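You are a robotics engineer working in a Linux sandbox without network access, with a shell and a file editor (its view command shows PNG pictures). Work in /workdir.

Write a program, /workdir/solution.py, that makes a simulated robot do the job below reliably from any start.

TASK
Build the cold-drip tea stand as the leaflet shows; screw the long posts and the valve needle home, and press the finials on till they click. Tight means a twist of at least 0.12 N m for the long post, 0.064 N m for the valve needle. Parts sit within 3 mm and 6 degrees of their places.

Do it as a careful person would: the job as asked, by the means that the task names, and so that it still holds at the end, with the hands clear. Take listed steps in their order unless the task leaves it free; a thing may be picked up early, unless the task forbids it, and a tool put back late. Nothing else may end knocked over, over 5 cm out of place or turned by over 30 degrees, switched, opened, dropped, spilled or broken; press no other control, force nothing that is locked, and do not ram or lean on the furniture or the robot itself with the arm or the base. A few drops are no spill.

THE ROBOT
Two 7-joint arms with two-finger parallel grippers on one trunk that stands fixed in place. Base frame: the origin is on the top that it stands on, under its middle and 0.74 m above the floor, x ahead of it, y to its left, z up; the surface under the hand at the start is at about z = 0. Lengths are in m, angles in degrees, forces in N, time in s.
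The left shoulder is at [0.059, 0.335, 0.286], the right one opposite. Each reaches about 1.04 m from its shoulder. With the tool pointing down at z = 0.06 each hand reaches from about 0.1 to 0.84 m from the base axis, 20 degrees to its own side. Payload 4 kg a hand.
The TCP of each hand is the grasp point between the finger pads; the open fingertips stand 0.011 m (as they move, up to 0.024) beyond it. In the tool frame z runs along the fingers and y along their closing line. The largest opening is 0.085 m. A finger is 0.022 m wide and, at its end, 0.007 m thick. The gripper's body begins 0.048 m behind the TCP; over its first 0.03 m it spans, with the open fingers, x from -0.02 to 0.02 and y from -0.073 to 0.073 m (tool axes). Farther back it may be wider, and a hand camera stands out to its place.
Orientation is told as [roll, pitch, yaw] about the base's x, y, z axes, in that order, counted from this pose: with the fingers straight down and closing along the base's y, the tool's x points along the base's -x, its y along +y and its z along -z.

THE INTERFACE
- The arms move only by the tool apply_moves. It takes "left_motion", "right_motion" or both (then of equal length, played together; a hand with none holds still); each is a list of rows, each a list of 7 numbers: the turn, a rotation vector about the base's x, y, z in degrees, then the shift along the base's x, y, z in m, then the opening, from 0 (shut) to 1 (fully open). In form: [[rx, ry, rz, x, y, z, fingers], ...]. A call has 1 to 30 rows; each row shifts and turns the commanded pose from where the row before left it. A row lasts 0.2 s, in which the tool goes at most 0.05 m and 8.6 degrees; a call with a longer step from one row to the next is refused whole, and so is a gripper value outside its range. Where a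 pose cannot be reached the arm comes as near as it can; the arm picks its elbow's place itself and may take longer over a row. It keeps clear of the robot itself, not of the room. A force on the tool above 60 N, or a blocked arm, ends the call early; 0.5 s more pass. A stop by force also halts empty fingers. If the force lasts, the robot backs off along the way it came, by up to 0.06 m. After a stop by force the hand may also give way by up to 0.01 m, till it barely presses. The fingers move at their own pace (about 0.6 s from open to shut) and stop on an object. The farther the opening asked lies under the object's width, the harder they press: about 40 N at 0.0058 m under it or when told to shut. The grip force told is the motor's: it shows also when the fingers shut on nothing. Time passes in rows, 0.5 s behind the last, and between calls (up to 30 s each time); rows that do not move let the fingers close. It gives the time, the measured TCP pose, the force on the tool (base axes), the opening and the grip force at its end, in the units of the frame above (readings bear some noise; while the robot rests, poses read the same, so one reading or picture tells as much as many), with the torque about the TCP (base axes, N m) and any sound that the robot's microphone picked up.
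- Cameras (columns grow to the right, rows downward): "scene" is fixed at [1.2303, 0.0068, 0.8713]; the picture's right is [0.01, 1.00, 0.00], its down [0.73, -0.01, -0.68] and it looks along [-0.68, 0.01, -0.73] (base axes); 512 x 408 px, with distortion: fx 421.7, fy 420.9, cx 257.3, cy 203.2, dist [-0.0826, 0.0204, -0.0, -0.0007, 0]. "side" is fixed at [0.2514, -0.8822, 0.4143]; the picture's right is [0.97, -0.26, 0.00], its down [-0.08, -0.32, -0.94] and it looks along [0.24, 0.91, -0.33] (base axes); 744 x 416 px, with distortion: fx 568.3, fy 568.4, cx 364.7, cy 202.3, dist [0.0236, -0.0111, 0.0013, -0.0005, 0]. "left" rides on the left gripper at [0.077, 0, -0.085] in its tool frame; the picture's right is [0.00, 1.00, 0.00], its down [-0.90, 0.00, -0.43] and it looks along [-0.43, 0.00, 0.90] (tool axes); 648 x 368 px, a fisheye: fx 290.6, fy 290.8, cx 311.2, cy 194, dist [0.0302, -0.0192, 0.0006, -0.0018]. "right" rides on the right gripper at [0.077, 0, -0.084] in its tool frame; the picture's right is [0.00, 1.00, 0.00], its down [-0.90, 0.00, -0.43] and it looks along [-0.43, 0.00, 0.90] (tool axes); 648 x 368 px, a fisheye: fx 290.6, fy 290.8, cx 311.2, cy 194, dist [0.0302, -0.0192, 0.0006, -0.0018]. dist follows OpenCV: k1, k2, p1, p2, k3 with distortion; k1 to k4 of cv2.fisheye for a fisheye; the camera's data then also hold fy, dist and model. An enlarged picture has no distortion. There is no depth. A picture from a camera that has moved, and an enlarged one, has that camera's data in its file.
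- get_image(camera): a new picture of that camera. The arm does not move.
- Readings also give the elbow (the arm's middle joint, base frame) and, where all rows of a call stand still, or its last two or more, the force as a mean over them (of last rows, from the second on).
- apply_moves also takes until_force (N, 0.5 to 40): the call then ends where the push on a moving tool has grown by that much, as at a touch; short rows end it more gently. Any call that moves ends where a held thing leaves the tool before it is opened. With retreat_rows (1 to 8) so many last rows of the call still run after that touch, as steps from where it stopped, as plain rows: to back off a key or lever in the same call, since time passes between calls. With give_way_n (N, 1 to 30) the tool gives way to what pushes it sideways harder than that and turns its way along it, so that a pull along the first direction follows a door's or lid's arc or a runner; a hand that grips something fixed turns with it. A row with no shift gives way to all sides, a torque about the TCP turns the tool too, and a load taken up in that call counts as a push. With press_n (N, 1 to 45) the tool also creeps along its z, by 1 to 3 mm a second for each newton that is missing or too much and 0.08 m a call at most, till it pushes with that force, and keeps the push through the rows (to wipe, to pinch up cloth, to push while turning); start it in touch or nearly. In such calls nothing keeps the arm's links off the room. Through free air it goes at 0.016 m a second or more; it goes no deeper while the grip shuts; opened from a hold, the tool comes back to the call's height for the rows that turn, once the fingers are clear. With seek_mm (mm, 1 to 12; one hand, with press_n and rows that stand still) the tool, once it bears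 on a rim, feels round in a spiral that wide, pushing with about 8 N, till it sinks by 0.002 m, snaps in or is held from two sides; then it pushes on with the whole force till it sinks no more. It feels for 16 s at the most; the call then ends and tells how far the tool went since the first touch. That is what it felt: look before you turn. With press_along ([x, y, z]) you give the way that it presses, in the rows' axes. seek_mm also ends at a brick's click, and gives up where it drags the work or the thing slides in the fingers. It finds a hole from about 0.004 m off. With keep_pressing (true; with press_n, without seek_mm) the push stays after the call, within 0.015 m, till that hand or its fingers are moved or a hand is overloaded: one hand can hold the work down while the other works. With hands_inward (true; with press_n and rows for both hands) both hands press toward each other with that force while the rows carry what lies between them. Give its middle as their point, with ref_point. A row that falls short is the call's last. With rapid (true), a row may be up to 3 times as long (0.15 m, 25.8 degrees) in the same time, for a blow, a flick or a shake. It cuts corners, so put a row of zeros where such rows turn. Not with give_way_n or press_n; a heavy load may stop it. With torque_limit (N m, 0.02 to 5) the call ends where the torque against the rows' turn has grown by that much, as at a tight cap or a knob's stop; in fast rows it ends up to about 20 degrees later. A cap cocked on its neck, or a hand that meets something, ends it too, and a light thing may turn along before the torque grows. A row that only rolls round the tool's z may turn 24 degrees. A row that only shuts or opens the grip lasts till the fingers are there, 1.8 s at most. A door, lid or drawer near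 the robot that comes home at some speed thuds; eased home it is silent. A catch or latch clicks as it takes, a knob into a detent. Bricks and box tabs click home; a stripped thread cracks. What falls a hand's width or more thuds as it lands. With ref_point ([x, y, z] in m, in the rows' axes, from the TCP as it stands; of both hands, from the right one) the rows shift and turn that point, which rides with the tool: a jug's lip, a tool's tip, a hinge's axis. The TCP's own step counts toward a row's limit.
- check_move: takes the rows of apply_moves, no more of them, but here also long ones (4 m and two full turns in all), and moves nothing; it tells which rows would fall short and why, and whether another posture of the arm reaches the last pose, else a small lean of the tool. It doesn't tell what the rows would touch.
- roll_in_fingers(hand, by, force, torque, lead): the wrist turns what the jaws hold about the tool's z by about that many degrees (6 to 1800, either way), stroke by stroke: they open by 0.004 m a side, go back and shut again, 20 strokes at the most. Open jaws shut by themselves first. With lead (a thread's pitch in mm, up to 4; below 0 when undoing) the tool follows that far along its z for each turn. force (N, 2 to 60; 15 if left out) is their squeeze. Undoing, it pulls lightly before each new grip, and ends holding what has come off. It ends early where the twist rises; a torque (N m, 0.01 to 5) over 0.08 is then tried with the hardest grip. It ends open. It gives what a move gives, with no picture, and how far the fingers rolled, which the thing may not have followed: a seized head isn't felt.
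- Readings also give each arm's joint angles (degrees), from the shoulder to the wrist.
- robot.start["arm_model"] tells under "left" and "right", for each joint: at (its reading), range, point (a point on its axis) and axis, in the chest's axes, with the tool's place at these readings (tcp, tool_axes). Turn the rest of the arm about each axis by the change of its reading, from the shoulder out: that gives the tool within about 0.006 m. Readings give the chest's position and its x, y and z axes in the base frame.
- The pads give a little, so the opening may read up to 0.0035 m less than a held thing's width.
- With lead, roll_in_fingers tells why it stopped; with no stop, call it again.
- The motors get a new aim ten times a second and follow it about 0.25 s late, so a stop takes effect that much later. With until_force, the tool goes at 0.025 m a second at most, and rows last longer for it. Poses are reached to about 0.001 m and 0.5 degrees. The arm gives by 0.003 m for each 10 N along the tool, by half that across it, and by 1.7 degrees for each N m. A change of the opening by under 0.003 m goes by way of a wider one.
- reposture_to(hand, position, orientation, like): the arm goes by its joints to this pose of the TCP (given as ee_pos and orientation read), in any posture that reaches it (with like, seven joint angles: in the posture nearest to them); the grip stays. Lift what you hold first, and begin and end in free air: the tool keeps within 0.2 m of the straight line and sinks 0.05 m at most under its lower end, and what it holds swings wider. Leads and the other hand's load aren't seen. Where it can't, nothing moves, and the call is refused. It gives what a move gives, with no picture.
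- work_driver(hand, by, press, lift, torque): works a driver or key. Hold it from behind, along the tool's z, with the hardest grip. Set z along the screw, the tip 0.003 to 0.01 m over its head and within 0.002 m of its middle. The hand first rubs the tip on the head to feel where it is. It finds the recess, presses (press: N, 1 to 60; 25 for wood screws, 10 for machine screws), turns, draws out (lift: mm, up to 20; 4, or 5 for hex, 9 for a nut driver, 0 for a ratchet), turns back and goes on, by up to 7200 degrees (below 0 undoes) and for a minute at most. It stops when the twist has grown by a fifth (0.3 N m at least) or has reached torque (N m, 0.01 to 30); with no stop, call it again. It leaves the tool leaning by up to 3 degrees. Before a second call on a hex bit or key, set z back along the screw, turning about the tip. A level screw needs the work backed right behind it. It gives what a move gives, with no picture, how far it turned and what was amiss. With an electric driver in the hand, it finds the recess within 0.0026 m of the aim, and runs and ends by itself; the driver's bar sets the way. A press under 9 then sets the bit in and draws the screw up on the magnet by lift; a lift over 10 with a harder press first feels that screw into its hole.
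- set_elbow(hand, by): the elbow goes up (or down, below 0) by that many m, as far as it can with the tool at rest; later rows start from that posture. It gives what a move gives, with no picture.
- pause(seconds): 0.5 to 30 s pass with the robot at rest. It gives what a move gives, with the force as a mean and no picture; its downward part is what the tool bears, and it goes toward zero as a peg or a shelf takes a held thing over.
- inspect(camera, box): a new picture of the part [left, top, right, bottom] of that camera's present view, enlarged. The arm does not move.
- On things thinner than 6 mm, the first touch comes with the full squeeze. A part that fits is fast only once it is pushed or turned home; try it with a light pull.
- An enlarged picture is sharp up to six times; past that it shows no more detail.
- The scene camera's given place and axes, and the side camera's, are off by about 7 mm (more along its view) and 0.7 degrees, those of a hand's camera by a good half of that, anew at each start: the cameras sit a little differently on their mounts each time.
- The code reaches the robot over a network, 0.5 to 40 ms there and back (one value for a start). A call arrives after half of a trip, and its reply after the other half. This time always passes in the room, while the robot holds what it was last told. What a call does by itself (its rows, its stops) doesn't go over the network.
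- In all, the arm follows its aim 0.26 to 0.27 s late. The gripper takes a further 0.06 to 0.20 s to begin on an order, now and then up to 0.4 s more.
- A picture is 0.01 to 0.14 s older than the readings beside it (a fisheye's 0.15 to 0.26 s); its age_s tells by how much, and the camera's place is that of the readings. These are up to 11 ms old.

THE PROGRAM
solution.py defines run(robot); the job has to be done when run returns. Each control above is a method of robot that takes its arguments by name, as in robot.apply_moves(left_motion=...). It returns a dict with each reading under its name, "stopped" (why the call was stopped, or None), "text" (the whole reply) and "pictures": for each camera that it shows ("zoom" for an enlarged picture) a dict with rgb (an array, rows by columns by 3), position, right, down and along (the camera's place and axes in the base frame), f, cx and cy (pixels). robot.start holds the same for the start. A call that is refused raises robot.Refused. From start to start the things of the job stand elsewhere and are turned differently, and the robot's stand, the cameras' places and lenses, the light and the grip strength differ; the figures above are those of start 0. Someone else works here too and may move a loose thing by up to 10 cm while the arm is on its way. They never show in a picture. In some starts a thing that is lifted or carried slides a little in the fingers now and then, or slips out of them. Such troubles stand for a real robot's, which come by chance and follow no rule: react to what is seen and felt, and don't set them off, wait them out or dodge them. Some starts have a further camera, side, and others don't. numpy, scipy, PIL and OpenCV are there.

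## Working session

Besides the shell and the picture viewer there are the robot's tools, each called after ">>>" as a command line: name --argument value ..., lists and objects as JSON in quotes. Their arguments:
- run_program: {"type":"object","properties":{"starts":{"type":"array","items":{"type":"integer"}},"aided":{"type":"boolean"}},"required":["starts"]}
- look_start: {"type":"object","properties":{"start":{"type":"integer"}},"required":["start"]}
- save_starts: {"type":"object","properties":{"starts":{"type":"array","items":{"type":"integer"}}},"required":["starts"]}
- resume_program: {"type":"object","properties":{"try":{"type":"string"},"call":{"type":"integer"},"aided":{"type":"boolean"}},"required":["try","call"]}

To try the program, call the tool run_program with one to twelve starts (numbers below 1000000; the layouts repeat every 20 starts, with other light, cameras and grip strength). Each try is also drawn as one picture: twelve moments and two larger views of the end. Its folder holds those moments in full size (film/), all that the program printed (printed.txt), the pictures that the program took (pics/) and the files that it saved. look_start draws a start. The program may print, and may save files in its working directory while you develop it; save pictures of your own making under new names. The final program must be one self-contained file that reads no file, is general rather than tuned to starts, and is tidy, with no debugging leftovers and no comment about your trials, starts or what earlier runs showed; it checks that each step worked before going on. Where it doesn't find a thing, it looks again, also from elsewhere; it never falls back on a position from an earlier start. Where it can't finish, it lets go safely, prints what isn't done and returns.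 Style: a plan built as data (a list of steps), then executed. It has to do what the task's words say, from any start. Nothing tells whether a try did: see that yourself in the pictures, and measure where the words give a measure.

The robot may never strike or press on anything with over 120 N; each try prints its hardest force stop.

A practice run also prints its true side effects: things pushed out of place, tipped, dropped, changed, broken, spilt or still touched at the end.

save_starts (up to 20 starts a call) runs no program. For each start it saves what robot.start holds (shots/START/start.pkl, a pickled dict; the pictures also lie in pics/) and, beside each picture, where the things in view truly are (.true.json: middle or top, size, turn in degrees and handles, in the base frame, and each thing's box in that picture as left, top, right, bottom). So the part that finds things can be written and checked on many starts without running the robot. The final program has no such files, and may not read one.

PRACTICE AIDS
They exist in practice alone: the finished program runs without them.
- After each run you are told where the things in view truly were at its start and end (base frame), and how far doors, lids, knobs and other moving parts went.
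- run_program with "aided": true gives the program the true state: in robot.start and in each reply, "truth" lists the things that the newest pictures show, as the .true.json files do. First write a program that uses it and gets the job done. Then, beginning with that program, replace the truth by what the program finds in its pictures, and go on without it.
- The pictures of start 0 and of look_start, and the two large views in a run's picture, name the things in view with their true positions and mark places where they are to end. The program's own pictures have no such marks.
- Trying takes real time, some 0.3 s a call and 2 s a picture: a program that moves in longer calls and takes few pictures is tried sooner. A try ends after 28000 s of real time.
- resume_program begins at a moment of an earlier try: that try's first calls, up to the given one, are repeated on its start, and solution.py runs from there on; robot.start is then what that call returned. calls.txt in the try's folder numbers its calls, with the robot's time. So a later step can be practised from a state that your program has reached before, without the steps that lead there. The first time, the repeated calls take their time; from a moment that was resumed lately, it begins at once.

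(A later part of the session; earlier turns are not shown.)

```bash
cd /workdir && for f in runs/0{17,18,19,20,21}_start*/log.txt; do grep -B400 "SAY.*slipped" $f > /dev/null && { echo == $f; awk '/apply/{a=b;b=c;c=$0} /SAY.*slipped/{print substr(a,1,170); print substr(b,1,170); print substr(c,1,260); print $0}' $f | sed 's/  */ /g'; }; done
```

```text
== runs/017_start103/log.txt
[ 112 216.2] apply L n1 d[-2.2 -5.7 0.2] -> [464.4 70.9 123.3] [ 0. 0.3 -81.6] w33.5 g0 F[-0.2 -0.2 0.8] Tz-0.03 
[ 113 217.2] apply L n2 d[ 0.3 -1.4 0.1] -> [467.9 70.7 124.3] [ 0.4 0.3 -81.7] w18.9 g27 F[ 6.2 1.1 -0.5] Tz-0.07 
[ 114 218.9] apply L n30 d[0. 0. 0.] {'press_n': np.float64(10.0), 'torque_limit': 0.17} -> [464.6 65.2 118.5] [ 0.3 -0.1 -84.4] w0.1 g22 F[-0.2 -0.5 -0.6] Tz0.00 STOP stopped in row 6 (left hand): the held thing left the tool; the commanded pose is 
[ 114 218.9] SAY long post: it slipped out of the fingers
== runs/017_start106/log.txt
[ 284 547.1] apply L n13 d[ 0.1 -0.6 -64.7] {'until_force': 4.0} -> [ 516.5 -105.8 65.9] [ -0.2 -0.3 -130.6] w71.9 g0 F[1. 0.2 0.9] Tz0.02 
[ 285 548.6] apply L n2 d[0. 0.4 0.1] -> [ 516.6 -105.6 66.2] [ -0.1 -0.3 -130.6] w54.0 g39 F[-0.6 -0.3 0.7] Tz0.04 
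[ 286 551.3] apply L n8 d[ 0. 0. 65.] -> [ 516.7 -105.5 132.5] [ -0.4 -0.3 -130.6] w0.2 g32 F[0.5 0.4 0.3] Tz0.02 STOP stopped in row 8 (left hand): the held thing left the tool; the commanded pose is now the measured one
[ 286 551.3] SAY beaker: it slipped out of the fingers
== runs/017_start111/log.txt
[ 222 496.2] apply L n2 d[-0.6 0. 0.6] -> [595.6 7.6 35.5] [ -0.2 0. -106.2] w57.2 g32 F[ 0.3 -0.4 0.2] Tz0.00 
[ 223 498.4] apply L n8 d[ 0. 0. 65.] -> [594.7 8.4 99.7] [ -0.2 0. -106.2] w57.2 g33 F[-0.2 0.6 -1.2] Tz-0.02 
[ 225 500.8] apply L n12 d[-112.7 45.6 -28.1] -> [484.1 52.3 178.5] [ 0.2 -0.1 -104.7] w0.0 g27 F[0. 0.5 0.3] Tz-0.01 STOP stopped in row 9 (left hand): the held thing left the tool; the commanded pose is now the measured one
[ 225 500.8] SAY coaster: it slipped out of the fingers
== runs/018_start124/log.txt
[ 253 498.4] apply L n2 d[0. 0. 0.] -> [660.6 53.7 71. ] [ 0.4 0.1 -137.2] w51.5 g22 F[ 0.2 -1.6 0.3] Tz0.00 
[ 254 500.5] apply L n8 d[ 0. 0. 65.] -> [659.5 52.9 136.8] [ 0.4 0.1 -137.2] w51.5 g22 F[-0.7 -0.2 0. ] Tz-0.03 
[ 256 502.7] apply L n15 d[-188.3 50.6 100.3] -> [556.1 -74.4 210.4] [ -0.1 0.1 -139.7] w0.0 g13 F[0.1 0.5 0. ] Tz-0.01 STOP stopped in row 8 (left hand): the held thing left the tool; the commanded pose is now the measured one
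[ 256 502.7] SAY strainer: it slipped out of the fingers
[ 426 780.1] apply L n2 d[0. 0. 0.] -> [171.4 -53.9 27.6] [ -0.2 0.4 131.8] w21.9 g22 F[0.1 0.8 0.6] Tz-0.01 
[ 427 782.3] apply L n8 d[ 0. 0. 65.] -> [171.3 -53.5 93.2] [ -0.1 0.4 131.8] w21.9 g21 F[0.1 0.2 0. ] Tz0.02 
[ 429 784.3] apply L n18 d[370.1 256.9 172.4] -> [170.8 -51.7 241.6] [ 0.1 0.4 131.6] w0.0 g17 F[-1.6 1.2 0.1] Tz0.00 STOP stopped in row 7 (left hand): the held thing left the tool; the commanded pose is now the measured one
[ 429 784.3] SAY finial: it slipped out of the fingers
[ 563 1011.1] apply L n2 d[0. 0. 0.] -> [807.4 150.3 76.9] [ -0.2 20.2 153.6] w55.3 g22 F[-0.2 -1. 3.5] Tz0.00 
[ 564 1013.2] apply L n8 d[ 0. 0. 65.] -> [806.8 149.8 140.3] [ -0.2 20.1 153.5] w55.3 g22 F[ 0.3 -0.2 0.1] Tz0.00 
[ 566 1015.7] apply L n19 d[-337.3 -7. 175.4] -> [714.5 5.7 289.4] [ 0.3 20.1 154.1] w0.0 g16 F[-0.6 -1.1 0.3] Tz0.04 STOP stopped in row 8 (left hand): the held thing left the tool; the commanded pose is now the measured one
[ 566 1015.7] SAY tank: it slipped out of the fingers
== runs/018_start125/log.txt
[ 376 673.8] apply R n14 d[ -0.2 -1. -62.7] {'until_force': 4.0} -> [ 441. -247.1 38.8] [ -0.3 0.1 -134.4] w76.4 g0 F[-0.8 0.4 -0.1] Tz0.01 
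[ 377 675.7] apply R n2 d[0. 0. 0.] -> [ 441. -247.1 39. ] [ -0.3 0.1 -134.4] w57.9 g29 F[ 0.8 0.4 -1.5] Tz0.04 
[ 378 678.9] apply R n9 d[ 0. 0. 65.] -> [ 442.6 -246.8 104.1] [ -0.2 0.1 -134.4] w0.1 g23 F[ 0.8 -0.3 -1.2] Tz0.00 STOP stopped in row 9 (right hand): the held thing left the tool; the commanded pose is now the measured one
[ 378 678.9] SAY shelf: it slipped out of the fingers
[ 517 881.6] apply L n15 d[ -2.8 4.1 -65.2] {'until_force': 4.0} -> [621.6 180.4 75.8] [ 0.3 0. 106.1] w73.7 g0 F[ 1.3 0.4 -0.8] Tz0.00 
[ 518 883.5] apply L n2 d[0. 0. 0.] -> [621.9 180.5 75.8] [ 0.4 0.1 106.5] w55.3 g29 F[-0.2 -0.3 0. ] Tz0.01 
[ 519 886.4] apply L n8 d[ 0. 0. 65.] -> [621.3 181.2 141.5] [ 0.4 0.1 106.6] w0.0 g24 F[-0.5 -0.5 0.3] Tz-0.01 STOP stopped in row 8 (left hand): the held thing left the tool; the commanded pose is now the measured one
[ 519 886.4] SAY tank: it slipped out of the fingers
== runs/018_start129/log.txt
[ 201 434.2] apply L n2 d[0. 0. 0.] -> [687.8 19.8 36.2] [-0.1 0.2 55.8] w57.5 g29 F[ 0.6 1.6 -0.4] Tz-0.01 
[ 202 436.3] apply L n8 d[ 0. 0. 65.] -> [687.1 21.2 99.8] [-0.1 0.2 55.8] w57.5 g29 F[-0.1 -1. -0.5] Tz0.02 
[ 204 437.9] apply L n14 d[-203.8 32. -27.6] -> [686. 21. 179.4] [-0.2 -0.1 55.8] w0.0 g23 F[0.5 0.6 0.6] Tz-0.01 STOP stopped in row 4 (left hand): the held thing left the tool; the commanded pose is now the measured one
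[ 204 437.9] SAY coaster: it slipped out of the fingers
== runs/018_start131/log.txt
[ 213 439.0] apply R n15 d[ -0.6 2.3 -67. ] {'until_force': 4.0} -> [739.8 -32.9 60. ] [ -15.6 10.1 -168.7] w72.3 g0 F[ 0.6 -0.8 0.1] Tz-0.03 
[ 214 440.9] apply R n2 d[0. 0. 0.] -> [739.9 -33.5 60.4] [ -15.5 10.1 -168.7] w53.6 g43 F[0.1 0.5 0.5] Tz-0.03 
[ 215 443.6] apply R n8 d[ 0. 0. 65.] -> [741.8 -36.2 126.3] [ -15.5 10.4 -168.8] w0.0 g31 F[-0.3 1. -0.4] Tz-0.01 STOP stopped in row 8 (right hand): the held thing left the tool; the commanded pose is now the measured one
[ 215 443.6] SAY beaker: it slipped out of the fingers
== runs/018_start139/log.txt
[ 230 476.3] apply R n2 d[0. 0. 0.] -> [ 567.7 -139.1 66.3] [ -0.2 -0.1 167.9] w53.2 g27 F[ 0.1 -0.4 0.4] Tz-0.04 
[ 231 478.5] apply R n8 d[ 0. 0. 65.] -> [ 568. -140.1 131.3] [ -0.2 -0.1 167.9] w53.2 g26 F[ 0.3 0. -0.9] Tz0.01 
[ 233 480.5] apply R n14 d[-103.1 190.2 -19.1] -> [531.4 -71.7 206.4] [ -0.2 -0.4 177.2] w0.0 g20 F[0. 0.8 0.8] Tz-0.02 STOP stopped in row 7 (right hand): the held thing left the tool; the commanded pose is now the measured one
[ 233 480.5] SAY beaker: it slipped out of the fingers
[ 488 899.5] apply L n2 d[0. 0. 0.] -> [315.4 16.5 43.3] [ 16.3 18.9 109.8] w21.5 g26 F[0.2 0. 0.1] Tz-0.01 
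[ 489 901.6] apply L n8 d[ 0. 0. 65.] -> [316.3 16. 107.4] [ 16.3 18.9 109.8] w21.5 g27 F[ 0.7 -0.1 -0.8] Tz0.02 
[ 491 908.6] apply L n26 d[ 43.5 -17.3 12.7] -> [352.9 -10. 128.1] [ -4.9 -67.7 34.9] w0.2 g21 F[ 0.3 -0.3 -0.3] Tz0.02 STOP stopped in row 26 (left hand): the held thing left the tool; the commanded pose is now the measured one
[ 491 908.6] SAY short post: it slipped out of the fingers
== runs/019_start147/log.txt
[ 54 106.5] apply L n14 d[ 0.9 -1.6 -64.4] {'until_force': 4.0} -> [709.3 15. 45.2] [ 0.3 5. 162.6] w85.5 g0 F[-0.5 -0.1 0.6] Tz0.01 
[ 55 108.4] apply L n2 d[0. 0. 0.] -> [710.4 16.7 46.5] [ 0. 5. 162.6] w65.6 g28 F[1.1 2.9 0.1] Tz-0.13 
[ 56 111.0] apply L n9 d[ 0. 0. 65.] -> [695.3 20.4 55.9] [ -0.5 0.8 162.7] w0.0 g20 F[-0.2 -0.6 -4.2] Tz0.00 STOP stopped in row 9 (left hand): the held thing left the tool; the commanded pose is now the measured one
[ 56 111.0] SAY plinth: it slipped out of the fingers
== runs/020_start160/log.txt
[ 181 392.4] apply L n2 d[0. 0. 0.] -> [804.4 95.5 39.4] [ 0.1 19.6 162. ] w57.2 g36 F[-1.3 0.1 -0.5] Tz0.00 
[ 182 395.4] apply L n12 d[-49.5 49.5 65. ] -> [754.2 143.4 103.4] [ 0.1 19.6 162. ] w57.2 g37 F[-0.4 0.5 -0.5] Tz0.01 
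[ 184 400.3] apply L n20 d[-446.5 -194.1 -23.8] -> [317.8 -51.6 81.7] [ 0.3 19.6 -165.5] w0.0 g27 F[-0.3 0.4 1. ] Tz-0.01 STOP stopped in row 20 (left hand): the held thing left the tool; the commanded pose is now the measured one
[ 184 400.3] SAY coaster: it slipped out of the fingers
== runs/020_start166/log.txt
[ 308 598.9] apply L n2 d[0. 0. 0.] -> [681.7 55. 71.9] [ 0.1 9.9 -147.1] w51.9 g31 F[0.3 0. 0. ] Tz0.02 
[ 309 601.3] apply L n9 d[-7.1 7. 65. ] -> [673.7 63.2 136. ] [ 0.1 9.8 -147.1] w51.9 g31 F[-0.3 -0.8 0.8] Tz-0.01 
[ 311 603.3] apply L n16 d[-193.6 90.1 102.1] -> [549.8 -45.8 213.9] [ 0.4 10.2 -149.9] w0.0 g21 F[ 0.4 -0.5 0. ] Tz0.02 STOP stopped in row 7 (left hand): the held thing left the tool; the commanded pose is now the measured one
[ 311 603.3] SAY strainer: it slipped out of the fingers
== runs/021_start198/log.txt
[ 197 406.4] apply L n8 d[ 0.4 0.2 -39.9] {'until_force': 4.0} -> [739.4 33.1 37.6] [ -0.2 10.5 167.2] w76.0 g0 F[-0.1 0.1 0.2] Tz0.00 
[ 198 407.7] apply L n2 d[0. 0. 0.] -> [739.3 33.2 37.5] [ -0.2 10.5 167.2] w57.5 g20 F[ 0. -0.1 1.4] Tz0.00 
[ 199 411.1] apply L n10 d[-42.5 42.3 65. ] -> [697.5 75.8 103. ] [ 0. 10.3 167.3] w0.0 g17 F[ 0.2 -0.2 0.8] Tz-0.05 STOP stopped in row 10 (left hand): the held thing left the tool; the commanded pose is now the measured one
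[ 199 411.1] SAY coaster: it slipped out of the fingers
[ 473 832.9] apply L n9 d[ 0.4 -0.3 -41.1] {'until_force': 4.0} -> [ 169.8 -106.5 38.2] [ 0.2 0. -162. ] w40.4 g0 F[0.6 0. 0.4] Tz-0.05 
[ 474 834.2] apply L n2 d[0. 0. 0.] -> [ 169.8 -106.5 39.3] [ 0.2 0. -162. ] w21.6 g21 F[-0.9 -0.3 -0.5] Tz-0.02 
[ 475 836.2] apply L n8 d[ 0. 0. 65.] -> [ 171.3 -107.5 88.4] [ 0.4 0. -162. ] w0.2 g15 F[-1.2 -0.6 2.7] Tz0.00 STOP stopped in row 8 (left hand): the held thing left the tool; the commanded pose is now the measured one
[ 475 836.2] SAY finial: it slipped out of the fingers
== runs/021_start199/log.txt
[ 561 1053.8] apply L n2 d[0. 0. 0.] -> [ 180.5 -212.4 29.8] [ 0.5 24.4 9.5] w22.1 g40 F[ 0.1 -0.1 -0.5] Tz-0.01 
[ 562 1056.5] apply L n11 d[ 0. 0. 65.] -> [ 180.6 -212.6 95.3] [ 0.5 24.3 9.5] w22.1 g39 F[-0.1 -0.2 -0.3] Tz-0.02 
[ 564 1060.8] apply L n26 d[156.1 243.4 -17.8] -> [289.1 -39.6 177.9] [ 18.2 -24.7 51.7] w0.2 g30 F[ 0.8 0. -0.1] Tz0.03 STOP stopped in row 18 (left hand): the held thing left the tool; the commanded pose is now the measured one
[ 564 1060.8] SAY finial: it slipped out of the fingers
[ 690 1298.3] apply L n8 d[ 0.2 0.6 -39.9] {'until_force': 4.0} -> [769.7 229.1 105.4] [ -2. 10.2 166.9] w36.0 g0 F[ 0.9 -0.9 0.6] Tz0.00 
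[ 691 1299.7] apply L n2 d[0. 0. 0.] -> [769. 227.6 105.2] [ -1.6 10.2 167.4] w18.5 g40 F[-0.9 -1.9 0.2] Tz0.00 
[ 692 1301.9] apply L n8 d[ 0. 0. 65.] -> [768.9 229.1 170.9] [ -2. 10.5 167.5] w0.0 g32 F[0.2 0.1 0.5] Tz0.02 STOP stopped in row 8 (left hand): the held thing left the tool; the commanded pose is now the measured one
[ 692 1301.9] SAY needle: it slipped out of the fingers
```

```bash
cd /workdir && cat src/m4_find.py
```

```text
# ---------------------------------------------------------------- finding things

MAT_TOP = 0.010
SURE, PLAIN = 0.38, 0.55  # scores from which a find is believed, and from which it is beyond doubt
LOOKALIKES = {"short post": "long post"}  # a part, and the larger one on which its shape fits too
PILLARS = np.array([[0.06, 0.33], [0.06, -0.33], [0.0, 0.0]])
WORK_AREA = np.array([[0.0, -0.55], [1.02, 0.62]])


def cells(low, high, step):
    """A grid of (x, y) points."""
    return np.stack(np.meshgrid(*(np.arange(a, b, step) for a, b in zip(low, high)), indexing="ij"), -1)


def at_height(xy, z):
    return np.concatenate([xy, np.broadcast_to(z, xy.shape[:-1])[..., None]], -1)


def agreement(views, maps, points):
    """The mean of the views' maps where they show the points."""
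    total = weight = 0.0
    for view, values in zip(views, maps):
        uv = view.project(points)
        shown = view.shows(uv)
        total, weight = total + shown * view.read(values, uv), weight + shown
    return total / (weight + 0.1)


def flat_agreement(views, maps, grid, z):
    """The same for a whole grid at the height z."""
    total = sum(view.lay_flat(values, grid, z) for view, values in zip(views, maps))
    return total / (sum(view.lay_flat(view.clear, grid, z) for view in views) + np.float32(0.1))


def colour_fit(shape, views, place):
    """How far the views show the shape's colours where it would be."""
    return np.concatenate([agreement(views, [view.likeness(look) for view in views], apply(place, points))
                           for look, points in shape.swatches.items()]).mean()


def certainty(shape, views, fit):
    """How surely the views show the shape where it was fitted, by its edges and its colours."""
    return fit.quality * np.sqrt(max(colour_fit(shape, views, fit.place), 0.3))


def contrast(views, maps, boards, half, widths):
    """For each pose of a board of that half size: how much higher the maps are just inside its border than outside."""
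    line, ones = np.linspace(-1, 1, 14), np.ones(14)
    border = np.concatenate([np.c_[line, ones], np.c_[line, -ones], np.c_[ones, line], np.c_[-ones, line]])
    rings = at_height(np.array([border * (half + side * w * MM) for w in widths for side in (-1, 1)]), 0.0)
    points = np.array([apply(board, rings) for board in boards])
    return agreement(views, maps, points).mean(2) @ np.resize([1, -1], len(rings)) / len(widths)


def climb(merit, state):
    """The best merit near the state, found by steps of about 1, and the state that has it."""
    options = {"initial_simplex": np.vstack([state, state + np.eye(len(state))]), "xatol": 0.05}
    best = minimize(lambda s: -merit(s), state, method="Nelder-Mead", options=options)
    return -best.fun, best.x


class Table:
    """The table's top and the blue mat on it."""

    STEP = 0.002

    def __init__(self, views):
        grid = cells(*WORK_AREA, self.STEP)
        blue = flat_agreement(views, [v.likeness(["mat"]) for v in views], grid, MAT_TOP)
        points = grid[self.largest_patch(blue > 0.5)]
        yaw = cv2.minAreaRect(np.float32(points))[2]
        low, high = np.percentile(points @ turn("z", yaw)[:2, :2], [0.3, 99.7], axis=0)
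        maps = [cv2.GaussianBlur(v.likeness(["mat"]) - v.likeness(["table"]), (0, 0), 1) for v in views]

        def mat(state):
            """The mat's pose and half size, with its sides and its turn changed by the state."""
            ends = np.array([low, high]) + state[:4].reshape(2, 2) * 0.004
            return turn("z", yaw + state[4] / 2) @ shift(*ends.mean(0), MAT_TOP), (ends[1] - ends[0]) / 2

        _, best = climb(lambda s: contrast(views, maps, [mat(s)[0]], mat(s)[1], [2, 5])[0], np.zeros(5))
        self.mat, self.half = mat(best)
        top = flat_agreement(views, [v.likeness(["mat", "table", "paper"]) for v in views], grid, 0.0)
        corners = cv2.convexHull(np.float32(grid[self.largest_patch(top > 0.6)]))[:, 0]
        self.inward = unit(np.roll(corners, -1, 0) - corners)[:, ::-1] * [-1, 1]
        self.edges = np.sum(corners * self.inward, 1)
        self.bare = np.any([v.lay_flat(v.likeness(["mat"]), grid, MAT_TOP) > 0.45 for v in views], 0) & (blue > 0.2)
        slab = Shape(Solid(rod(1, -30, 0), ("mat",), core=self.half / MM - 1))
        self.things = [Thing("table", np.eye(4), margin=0.0), Thing("mat", self.mat, slab, margin=0.0)]

    @staticmethod
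    def largest_patch(mask):
        solid = cv2.morphologyEx(np.uint8(mask), cv2.MORPH_OPEN, np.ones((7, 7), np.uint8))
        _, labels, stats, _ = cv2.connectedComponentsWithStats(cv2.dilate(solid, np.ones((15, 15), np.uint8)))
        return (labels == 1 + stats[1:, cv2.CC_STAT_AREA].argmax()) & (solid > 0)

    def inset(self, xy):
        """How far inside the mat's border the points lie."""
        return np.min(self.half - np.abs((xy - self.mat[:2, 3]) @ self.mat[:2, :2]), -1)

    def account_for(self, thing):
        """Counts the mat under and next to a thing that is known as bare."""
        grid = cells(*WORK_AREA, self.STEP)
        near = thing.shape.gap(apply(inverse(thing.pose), at_height(grid, MAT_TOP + MM))) < 0.014
        self.bare |= near & (self.inset(grid) > 0)

    def is_bare(self, xy):
        """Which of the points are on the mat and were seen with nothing unknown on them."""
        cell = np.clip(np.round((xy - WORK_AREA[0]) / self.STEP).astype(int), 0, np.array(self.bare.shape) - 1)
        return self.bare[cell[..., 0], cell[..., 1]]

    def outward(self, xy):
        """The way out over the mat's nearest border."""
        local = (xy - self.mat[:2, 3]) @ self.mat[:2, :2]
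        side = np.argmin(self.half - np.abs(local))
        return self.mat[:3, side] * np.sign(local[side])

    def bears(self, xy):
        """Which of the points are places where a part could lie."""
        on_top = np.all(xy @ self.inward.T - self.edges > -0.01, -1)
        return on_top & (np.linalg.norm(xy[..., None, :] - PILLARS, axis=-1).min(-1) > 0.06)

    def off_the_brink(self, xy):
        """The way in from the table's nearest edge, and how far the point is short of a safe distance from it."""
        gaps = self.inward @ xy - self.edges
        return np.r_[self.inward[gaps.argmin()], 0], 0.13 - gaps.min()


def find_leaflet(views):
    """The leaflet's leaning board, or None."""
    maps = [cv2.GaussianBlur(v.likeness(["paper"]) - v.likeness(["table", "mat", "floor"]), (0, 0), 1.5) for v in views]
    half = SHAPES["leaflet"].solids[0].core
    lean = shift(z=0.002) @ turn("x", 60) @ shift(y=half[1])

    def board(state):
        return standing([*state[:2] / 100, 0], state[2]) @ lean

    spots, guesses = cells((0.05, -0.5), (0.9, 0.6), 0.015).reshape(-1, 2), []
    for yaw in range(0, 360, 5):
        behind, turned = turn("z", yaw)[:2, 1], turn("z", yaw) @ lean
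        feet = spots[spots @ behind < 0.15]
        feet = feet[agreement(views, maps, at_height(feet + behind * 0.02, 0.035)) > 0]
        if len(feet):
            scores = contrast(views, maps, [moved(turned, [*foot, 0]) for foot in feet], half, [18, 60])
            guesses.append((scores.max(), np.r_[feet[scores.argmax()] * 100, yaw]))
    fits = [climb(lambda s: contrast(views, maps, [board(s)], half, [4, 12])[0], state)
            for _, state in sorted(guesses, key=lambda guess: -guess[0])[:6]]
    score, state = max(fits, key=lambda fit: fit[0], default=(0, None))
    return Thing("leaflet", board(state), margin=6 * MM, score=score) if score > 0.25 else None


def lies(name):
    """The ways in which the part may lie: its axes, and how unusual that is."""
    if name in OBLONG:
        return [(turn("z", yaw), 0.0) for yaw in range(0, 180, 5)]
    if name == "coaster":
        return [(np.eye(4), 0.0)]
    odd = {"lid": (), "spreader": (30, 130), "strainer": (76,), "finial": (30, 90, 158)}.get(name, (30, 60, 90))
    inverted = [] if "post" in name else [(turn("x", 180), 0.15 if name == "beaker" else 0.05)]
    return [(np.eye(4), 0.0), *inverted,
            *((turn("z", yaw) @ turn("y", tilt), 0.04 if tilt > 70 else 0.08)
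              for tilt in odd for yaw in range(0, 360, 15))]


def settled(shape, place, floor):
    """The pose raised or lowered till the part's lowest point is at the height of floor."""
    return moved(place, UP * (floor - apply(place, shape.point)[:, 2].min()))


def tipped(shape, place, axis, degrees):
    """The pose turned about the part's middle."""
    middle = apply(place, shape.middle)
    return shift(*middle) @ turn(axis, degrees) @ shift(*-middle) @ place


class Rest(NamedTuple):
    """A way for a part to rest: its pose, the height of what it rests on, and how unusual that way is."""
    place: np.ndarray
    floor: float
    level: bool
    unusual: float


class Search:
    """Looks for parts in some views, over a region; what is found is not taken for another part again."""

    def __init__(self, views, table, low, high, step, screens):
        self.views, self.table, self.step, self.screens = views, table, step, screens
        self.grid = cells(low, high, step)
        self.on_mat, self.mat_level = table.inset(self.grid) > 0, round(MAT_TOP / step)
        self.possible = np.float32([table.bears(row) for row in self.grid]) * self.nearness(self.grid)
        self.claimed = [np.zeros_like(view.clear) for view in views]
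        self.taken = []

    def nearness(self, xy):
        """Parts are less likely far from the mat."""
        return np.clip(1.4 + 4 * self.table.inset(xy), 0.4, 1)

    def claim(self, thing):
        """Leaves the pixels of a known thing out of further searches."""
        self.taken.append(thing)
        for solid in thing.shape.solids:
            if not solid.hole:
                points = apply(thing.pose, solid.edges()[:, 0])
                for view, mask in zip(self.views, self.claimed):
                    view.paint(mask, points, 1, 2)

    def maps(self, look):
        return [view.likeness(look) * (1 - np.float32(0.7) * mask) for view, mask in zip(self.views, self.claimed)]

    def colour_peaks(self, name, maps):
        """Yields the poses in which the part's colours fit best: score, spot, how unusual, pose."""
        shape, cell = SHAPES[name], np.array([self.step, self.step, MAT_TOP / self.mat_level])
        pad, (rows, cols) = int(shape.reach / self.step) + 2, self.on_mat.shape

        def plane(look, level):
            return flat_agreement(self.views, maps[look], self.grid, level * cell[2])

        @cache
        def layer(look, level):
            return np.pad(np.where(self.on_mat, plane(look, level + self.mat_level), plane(look, level)), pad)

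        for axes, unusual in lies(name):
            place = settled(shape, axes @ shift(*-shape.middle), 0.005 if name == "shelf" else 0.0)
            swatches = [(look, *at) for look, points in shape.swatches.items()
                        for at in np.round(apply(place, points) / cell).astype(int)]
            score = sum(layer(look, level)[pad + i:pad + i + rows, pad + j:pad + j + cols]
                        for look, i, j, level in swatches) * self.possible / len(swatches)
            for _ in range(4):
                i, j = np.unravel_index(score.argmax(), score.shape)
                yield score[i, j] - unusual, self.grid[i, j], unusual, moved(place, [*self.grid[i, j], 0])
                score[max(i - 6, 0):i + 7, max(j - 6, 0):j + 7] = 0

    def guesses(self, name, maps, count, apart):
        """The best of the colour peaks, so many degrees apart where they are on the same spot."""
        peaks, chosen = sorted(self.colour_peaks(name, maps), key=lambda peak: -peak[0]), []
        for score, spot, unusual, place in peaks:
            peers = [c for c in chosen if bool(c[1]) == bool(unusual)]
            twins = [c for c in peers if np.linalg.norm(c[0] - spot) < 0.025]
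            alike = any(angle(c[2][:3, 2], place[:3, 2]) < apart for c in twins)
            if score > max(0.12, 0.5 * peaks[0][0]) and len(peers) < (count if unusual else 3) and not alike:
                chosen.append((spot, unusual, place))
        return chosen

    def rests(self, name, spot, unusual, place):
        """The ways in which a guess may rest."""
        shape, inset = SHAPES[name], self.table.inset(spot)
        level = abs(place[2, 2]) > 0.99 and name != "needle"
        on_mat, on_table = inset > -shape.radius - 0.005, inset < (0.005 if level else shape.radius)
        for floor in [0.0] * int(on_table) + [MAT_TOP] * int(on_mat) + [2 * MAT_TOP] * (name == "shelf"):
            yield Rest(place, floor, level, unusual)
        if on_mat and inset < shape.radius and level:
            border = np.cross(UP, self.table.outward(spot))
            for tilt in (14, 27):
                yield Rest(tipped(shape, place, border, tilt), 0.0, False, unusual + 0.05)

    def refine(self, shape, rest, views, reach):
        """Fits the part to the edges in the views, as it rests on its floor."""
        give = 0 if rest.level else 8
        place = best_shift(shape, views, settled(shape, rest.place, rest.floor), np.eye(3), reach, self.screens)
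        place = fit_pose(shape, views, place, [3, 3, give / 6, give, give, 8], screens=self.screens,
                         spreads=(reach / MM / 4, 2, 1.5) if give or shape.radius > 0.05 else (1.5,)).place
        place = settled(shape, place, rest.floor)
        fits = [fit_pose(shape, [view], place, [2, 2, give / 12, give / 3, give / 3, 2], spreads=(1.2, 0.8, 0.6),
                         screens=self.screens) for view in views]
        return Fit(fits[0].place, *np.mean([fit[1:] for fit in fits], 0))

    def judge(self, name, maps, rest, reach):
        """The score, from 0 to 1, of a way to rest, and that way as it fits the nearest views best."""
        shape, middle = SHAPES[name], apply(rest.place, SHAPES[name].middle)
        views = sorted((v for v in self.views if np.mean(v.shows(v.project(apply(rest.place, shape.point)))) > 0.6),
                       key=lambda v: np.linalg.norm(v.eye - middle))[:3]
        if not views:
            return 0.0, rest
        place, quality, _ = self.refine(shape, rest, views, reach)
        if name in LOOKALIKES and quality > SURE:
            rival = self.refine(SHAPES[LOOKALIKES[name]], rest._replace(place=place), views, reach / 4)
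            quality *= rival.quality < quality + 0.2
        colour = np.concatenate([agreement(self.views, maps[look], apply(place, points))
                                 for look, points in shape.swatches.items()]).mean()
        likely = (1 - rest.unusual) * self.nearness(place[:2, 3]) * self.plausible(name, place, rest.floor)
        return np.sqrt(colour) * quality * likely, rest._replace(place=place)

    def find(self, name, count=6, apart=40, reach=0.012, enough=0.6, turns=()):
        """The best pose for the part and its score; it looks no further once that is enough.

        The best pose is fitted again after each of the turns.
        """
        maps = {look: self.maps(look) for look in SHAPES[name].swatches}
        score, best = 0.0, None
        for guess in self.guesses(name, maps, count, apart):
            trials = [self.judge(name, maps, rest, reach) for rest in self.rests(name, *guess)]
            score, best = max([(score, best), *trials], key=itemgetter(0))
            if score > enough:
                break
        for degrees in turns if 0 < score <= enough and not best.level else ():
            turned = best._replace(place=tipped(SHAPES[name], best.place, "z", degrees))
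            score, best = max((score, best), self.judge(name, maps, turned, reach), key=itemgetter(0))
        return best and best.place, score

    def study(self, name):
        """The same for close views; for a small part, nearly every way to lie is tried."""
        count, apart = (60, 10) if SHAPES[name].reach < 0.03 else (12, 40)
        return self.find(name, count, apart, reach=0.008, enough=0.8, turns=(0, 10, -10, 10, -10, 0))

    def assign(self, parts, least):
        """Finds the parts, the surest first, so that none is given the place of another."""
        queue = [(-1.0, k, part) for k, part in enumerate(parts)]
        while queue:
            before, k, part = heapq.heappop(queue)
            part.lose()
            place, score = self.find(part.name)
            if score > least and (score > PLAIN or not queue or score >= -queue[0][0]):
                part.pose, part.score = place, score
                self.claim(part)
            elif score > least or before == -1.0:
                heapq.heappush(queue, (-score, k, part))

    def plausible(self, name, place, floor):
        """Less than 1 for a pose that is inside the mat or another thing, or that hangs in the air."""
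        shape = SHAPES[name]
        inside, points = apply(place, np.concatenate(list(shape.swatches.values()))), apply(place, shape.point)
        clash = any(np.mean(t.shape.gap(apply(inverse(t.pose), inside)) < -MM) > 0.1 for t in self.taken)
        sunk = np.max(np.minimum(self.table.inset(points[:, :2]), MAT_TOP - points[:, 2])) > 0.005
        hangs = floor > 0 and self.table.inset(apply(place, shape.middle)[:2]) < -0.006
        return 0.0 if clash else 0.7 if sunk or hangs else 1.0
```

```bash
cd /workdir && cat src/m3_vision.py
```

```text
# ---------------------------------------------------------------- pictures

# Mean and spread of log(red / green), log(blue / green) and log brightness, all relative to the mat.
COLOURS = {
    "mat": ((0.0, 0.0, -0.1), (0.02, 0.035, 0.3)),
    "table": ((0.19, -0.32, 0.2), (0.02, 0.03, 0.25)),
    "floor": ((0.24, -0.55, -0.4), (0.03, 0.06, 0.25)),
    "white": ((0.13, -0.18, 0.15), (0.025, 0.04, 0.3)),
    "paper": ((0.17, -0.225, 0.33), (0.015, 0.02, 0.2)),
    "black": ((0.13, -0.15, -1.0), (0.03, 0.04, 0.45)),
    "steel": ((0.08, -0.14, -0.55), (0.06, 0.1, 0.25)),
    "glass": ((0.05, -0.14, -0.05), (0.03, 0.05, 0.2)),
    "wood": ((0.36, -0.52, 0.15), (0.04, 0.07, 0.25)),
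    "glossy wood": ((0.26, -0.31, 0.42), (0.04, 0.08, 0.15)),
    "shaded wood": ((0.35, -0.37, -0.4), (0.07, 0.13, 0.2)),
    "dark wood": ((0.3, -0.22, -0.9), (0.08, 0.1, 0.3)),
    "brass": ((0.36, -1.05, -0.45), (0.07, 0.22, 0.45)),
    "green": ((-0.33, -0.53, -0.7), (0.12, 0.1, 0.45)),
    "leaves": ((-0.06, -0.5, -0.5), (0.07, 0.1, 0.3)),
    "red": ((1.05, -0.24, -0.3), (0.28, 0.07, 0.4)),
    "orange": ((0.75, -0.95, 0.0), (0.15, 0.22, 0.3)),
}


def log_colour(rgb):
    log = np.log(rgb + 8.0)
    return np.stack([log[..., 0] - log[..., 1], log[..., 2] - log[..., 1], log.mean(-1)], -1)


def mat_colour(views):
    """The colour of the mat, which is the large blue area in the views."""
    seen = np.concatenate([log_colour(v.image[::4, ::4])[v.clear[::2, ::2] > 0] for v in views])
    seen = seen[seen[:, 2] > np.median(seen[:, 2]) - 0.5]
    blueness = seen[:, 1] - seen[:, 0]
    return np.median(seen[blueness > np.percentile(blueness, 96) - 0.08], 0)


@dataclass
class Camera:
    """What is learnt about a hand's camera: how it sits on its mount, and how it sees the mat."""
    mount: np.ndarray = field(default_factory=lambda: np.eye(4))
    mat_colour: np.ndarray = None
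    sightings: list = field(default_factory=list)  # views of the plinth, with its pose in them


def camera_pose(picture):
    axes = np.stack([picture[k] for k in ("right", "down", "along")], 1)
    return pose(Rotation.from_matrix(axes).as_matrix(), picture["position"])


class View:
    """An enlarged picture from a hand's camera, taken with the tool at this pose and opening.

    Maps of what its pixels show have half its size.
    """

    def __init__(self, picture, camera, tool, width):
        self.camera, self.tool, self.width = camera, tool, width
        self.focal, self.centre = picture["f"], np.array([picture["cx"], picture["cy"]])
        self.given = camera_pose(picture)
        self.image = cv2.GaussianBlur(np.ascontiguousarray(picture["rgb"], np.uint8), (0, 0), 0.8)
        self.mask_hand()

    @property
    def pose(self):
        return self.given @ self.camera.mount

    @property
    def eye(self):
        return self.pose[:3, 3]

    def mask_hand(self):
        """Marks the pixels that show the room, rather than the picture's border or the hand."""
        self.clear = np.zeros(self.image[::2, ::2].shape[:2], np.uint8)
        self.clear[2:-2, 2:-2] = 1
        for block in hand_blocks(self.width)[:7]:
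            self.paint(self.clear, apply(self.tool, block), 0, int(self.focal / 100) + 1)

    def paint(self, mask, points, value, border):
        """Fills the outline of the points in a map."""
        hull = cv2.convexHull(np.round(np.clip(self.project(points) / 2, -3000, 3000)).astype(np.int32))
        cv2.fillConvexPoly(mask, hull, value)
        cv2.polylines(mask, [hull], True, value, border)

    def project(self, points, camera=None):
        """Where points of the base frame lie in the picture."""
        p = apply(inverse(self.pose if camera is None else camera), points)
        return p[..., :2] / np.maximum(p[..., 2:], 0.01) * self.focal + self.centre

    def read(self, values, uv):
        """A map's values at the picture's pixels uv."""
        at = np.clip(uv / 2 + 0.5, 0, np.array(values.shape[::-1]) - 1).astype(int)
        return values[at[..., 1], at[..., 0]]

    def lay_flat(self, values, grid, z):
        """A map's values at the points of a grid at the height z."""
        corner, step = grid[0, 0], grid[1, 1] - grid[0, 0]
        plane = np.array([[0, step[0], corner[0]], [step[1], 0, corner[1]], [0, 0, z], [0, 0, 1]])
        lens = np.array([[self.focal, 0, self.centre[0]], [0, self.focal, self.centre[1]], [0, 0, 2]])
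        return cv2.warpPerspective(values, lens @ inverse(self.pose)[:3] @ plane, grid.shape[1::-1],
                                   flags=cv2.INTER_NEAREST | cv2.WARP_INVERSE_MAP)

    @cached_property
    def colours(self):
        """For each of the COLOURS, a map of how likely each pixel shows it (0 to 255)."""
        seen = log_colour(cv2.pyrDown(np.float32(self.image))) - np.float32(self.camera.mat_colour)
        odds = {name: np.exp(-0.5 * np.sum(((seen - np.float32(mean)) / np.float32(spread)) ** 2, -1))
                / np.sqrt(np.prod(spread), dtype=np.float32) for name, (mean, spread) in COLOURS.items()}
        total = sum(odds.values()) + 0.2
        return {name: cv2.GaussianBlur(np.uint8(255 * value / total), (3, 3), 0.5) for name, value in odds.items()}

    def likeness(self, colours):
        return sum(np.float32(self.colours[name]) for name in colours) * self.clear / 255

    def shows(self, uv):
        return self.read(self.clear, uv) > 0

    def shows_points(self, points, uv):
        """The same for points at these pixels; the fingers cannot hide what lies between them."""
        framed = np.all((uv > 4) & (uv < np.array(self.image.shape[1::-1]) - 4), -1)
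        between = np.abs((points - self.tool[:3, 3]) @ self.tool[:3, 1]) < self.width / 2 - MM
        return self.shows(uv) | framed & between

    def sample(self, uv):
        uv = np.float32(uv)
        return np.float32(cv2.remap(self.image, uv[..., 0], uv[..., 1], cv2.INTER_LINEAR, None, cv2.BORDER_REPLICATE))


@dataclass
class Edges:
    """The edge points of a shape that a view shows, and where and how clearly they were found in it."""
    view: View
    point: np.ndarray  # in the shape's frame
    pixel: np.ndarray
    across: np.ndarray
    metres: np.ndarray  # a pixel's size there
    length: np.ndarray  # of the edge that the point stands for, as it is seen
    strength: np.ndarray = None

    def errors(self, place, camera=None):
        uv = self.view.project(apply(place, self.point), camera)
        return np.sum((uv - self.pixel) * self.across, 1) * self.metres

    def distinct_length(self):
        """The lengths, shared out where several edges run together in the picture."""
        size = 5 * MM
        cell = np.round(self.pixel * self.metres.sum() / max(len(self.metres), 1) / size) @ [1, 10000]
        cell = np.unique(cell, return_inverse=True)[1]
        return self.length * np.minimum(1, 1.1 * size / np.bincount(cell, self.length)[cell])


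class Fit(NamedTuple):
    """A pose laid on pictures, the share of the shape's edges that were found, and the length of all of them."""
    place: np.ndarray
    quality: float
    length: float

    @property
    def evidence(self):
        """Edges that are found speak for the pose, and those that are missing against it."""
        return self.length * (self.quality - 0.35)


def edges_in_view(view, shape, place, screens=()):
    """The edges that the shape would show at that place, behind the screens (shape, pose)."""
    index = shape.visible_edges(apply(inverse(place), view.eye))
    points = apply(place, shape.point[index])
    uv = view.project(points)
    along = view.project(points + shape.tangent[index] @ place[:3, :3].T) - uv
    metres = (points - view.eye) @ view.pose[:3, 2] / view.focal
    length = np.linalg.norm(along, axis=1) * metres
    keep = view.shows_points(points, uv) & (length > 0.2 * np.linalg.norm(shape.tangent[index], axis=1))
    for other, other_place in screens:
        back = inverse(other_place)
        keep[keep] = ~other.blocks(apply(back, points[keep]), apply(back, view.eye))
    across = unit(along[keep])[:, ::-1] * [1, -1]
    return Edges(view, shape.point[index[keep]], uv[keep], across, metres[keep], length[keep], np.zeros(keep.sum()))


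def match_edges(view, shape, place, spread, screens=()):
    """Looks across each edge of the shape, about spread metres far, for an edge in the picture that runs alike."""
    edges = edges_in_view(view, shape, place, screens)
    if not len(edges.point):
        return edges
    sigma = max(spread / np.median(edges.metres), 1.0)
    step = max(0.5, sigma / 12)
    offsets = np.arange(-int(2.5 * sigma / step) - 3, int(2.5 * sigma / step) + 4) * step
    line = edges.pixel[:, None] + edges.across[:, None] * offsets[:, None]
    aside = (edges.across[:, ::-1] * [1, -1])[:, None] * 1.5
    left, middle, right = (view.sample(line + k * aside) for k in (-1, 0, 1))
    colours = (left + middle + right) / 3
    slope = np.linalg.norm(colours[:, 2:] - colours[:, :-2], axis=2) / (2 * step)
    slope -= np.linalg.norm(left - right, axis=2)[:, 1:-1] / 3
    slope /= 40 + colours[:, 1:-1].mean(2)
    peak = (slope[:, 1:-1] > slope[:, :-2]) & (slope[:, 1:-1] >= slope[:, 2:])
    merit = peak * np.minimum(slope[:, 1:-1], 0.15) * np.exp(-0.5 * (offsets[2:-2] / sigma) ** 2)
    best, row = merit.argmax(1) + 1, np.arange(len(line))
    a, b, c = slope[row, best - 1], slope[row, best], slope[row, best + 1]
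    offset = offsets[best + 1] + step * np.clip(0.5 * (a - c) / (a - 2 * b + c - 1e-9), -0.5, 0.5)
    edges.pixel = edges.pixel + edges.across * offset[:, None]
    edges.strength = np.clip((b - 0.01) / 0.04, 0, 1) * (merit.max(1) > 0)
    return edges


def best_shift(shape, views, place, axes, reach, screens=(), steps=8):
    """The pose shifted along two axes, by up to reach, to where the pictures have most of the shape's edges."""
    span = np.linspace(-reach, reach, 2 * steps + 1)
    shifts = (span[:, None, None] * axes[0] + span[:, None] * axes[1]).reshape(-1, 3)
    merit = np.zeros(len(shifts))
    for view in views:
        edges = edges_in_view(view, shape, place, screens)
        if len(edges.point):
            points = apply(place, edges.point[::2])[:, None] + shifts
            uv = view.project(points)
            half = max(0.6 * reach / steps / np.median(edges.metres), 1.0) * edges.across[::2, None]
            a, b = view.sample(uv + half), view.sample(uv - half)
            contrast = np.linalg.norm(a - b, axis=2) / (40 + (a + b).mean(2) / 2)
            merit += np.average(np.minimum(contrast, 0.3) * view.shows_points(points, uv), 0, edges.length[::2])
    return moved(place, shifts[np.argmax(merit * (1 - 0.05 * np.linalg.norm(shifts, axis=1) / reach))])


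def robust_step(errors, strength, count, spread, prior=None):
    """One Gauss-Newton step; errors(step) and prior(step) give residuals, the latter in sigmas."""
    probes = np.eye(count) * 1e-5
    now = errors(np.zeros(count))
    slopes = np.stack([errors(p) - now for p in probes], 1) / 1e-5
    weight = strength / (1 + (now / (0.6 * spread)) ** 2) ** 2 / (2 * spread) ** 2
    normal, pull = slopes.T @ (slopes * weight[:, None]), slopes.T @ (weight * now)
    if prior:
        off = prior(np.zeros(count))
        bend = np.stack([prior(p) - off for p in probes], 1) / 1e-5
        normal, pull = normal + bend.T @ bend, pull + bend.T @ off
    return -np.linalg.solve(normal + np.eye(count) * 1e2, pull)


def fit_pose(shape, views, start, sigma, frame=None, spreads=(3, 2, 1.5, 1, 0.6, 0.4), screens=(), slack=0.6 * MM):
    """Lays the shape on the pictures' edges.

    sigma tells how far it may shift (mm) and turn (degrees) from start, along the axes of frame.
    """
    frame = pose(None, apply(start, shape.middle)) if frame is None else frame
    scale = np.maximum(sigma, 1e-3) * np.repeat([MM, np.pi / 180], 3)
    local, state = inverse(frame) @ start, np.zeros(6)

    def placed(step):
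        return frame @ nudged(np.eye(4), state + step) @ local

    for spread in spreads:
        matches = [match_edges(view, shape, placed(0), spread * MM, screens) for view in views]
        strength = np.concatenate([m.strength for m in matches])
        if len(strength) < 8:
            return Fit(start, 0.0, 0.0)

        def errors(step):
            return np.concatenate([m.errors(placed(step)) for m in matches])

        for _ in range(2):
            state = state + robust_step(errors, strength, 6, spread * MM, lambda step: (state + step) / scale)
    limit = np.concatenate([np.maximum(slack, 0.9 * m.metres) for m in matches])
    length, found = np.concatenate([m.distinct_length() for m in matches]), np.abs(errors(0)) < limit
    return Fit(placed(0), np.average(np.minimum(2 * strength, 1) * found, weights=length), length.sum())


def calibrate(camera, views, plinth):
    """Finds the camera's seat on its mount from these and earlier views of the plinth.

    Returns the plinth's pose, or None if the views do not show it there.
    """
    sightings, before = [*camera.sightings, (views, plinth)], camera.mount
    scale = np.repeat([5 * MM, np.radians(0.5)], 3)
    state = np.r_[before[:3, 3], np.radians(turn_between(np.eye(4), before)), np.zeros(3 * len(sightings))]

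    def placed(step):
        """The mount, and the plinth's pose in each sighting."""
        mount, shifts = (state + step)[:6], (state + step)[6:].reshape(-1, 3)
        return nudged(np.eye(4), mount), [nudged(place, [x, y, 0, 0, 0, yaw])
                                          for (_, place), (x, y, yaw) in zip(sightings, shifts)]

    def errors(step):
        mount, places = placed(step)
        return np.concatenate([m.errors(places[k], m.view.given @ mount) for k, m in matches])

    for spread in (6, 5, 4, 3, 2, 1.5, 1, 0.7, 0.5, 0.4, 0.3)[3 * bool(camera.sightings):]:
        camera.mount, places = placed(0)
        matches = [(k, match_edges(view, SHAPES["plinth"], places[k], spread * MM))
                   for k, (seen, _) in enumerate(sightings) for view in seen]
        strength = np.concatenate([m.strength for _, m in matches])
        for _ in range(2):
            state += robust_step(errors, strength, len(state), spread * MM, lambda step: (state + step)[:6] / scale)
    camera.mount, places = placed(0)
    if fit_pose(SHAPES["plinth"], views, places[-1], np.zeros(6), spreads=(0.4,)).quality < 0.45:
        camera.mount = before
        return None
    camera.sightings.append((views, places[-1]))
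    return places[-1]
```

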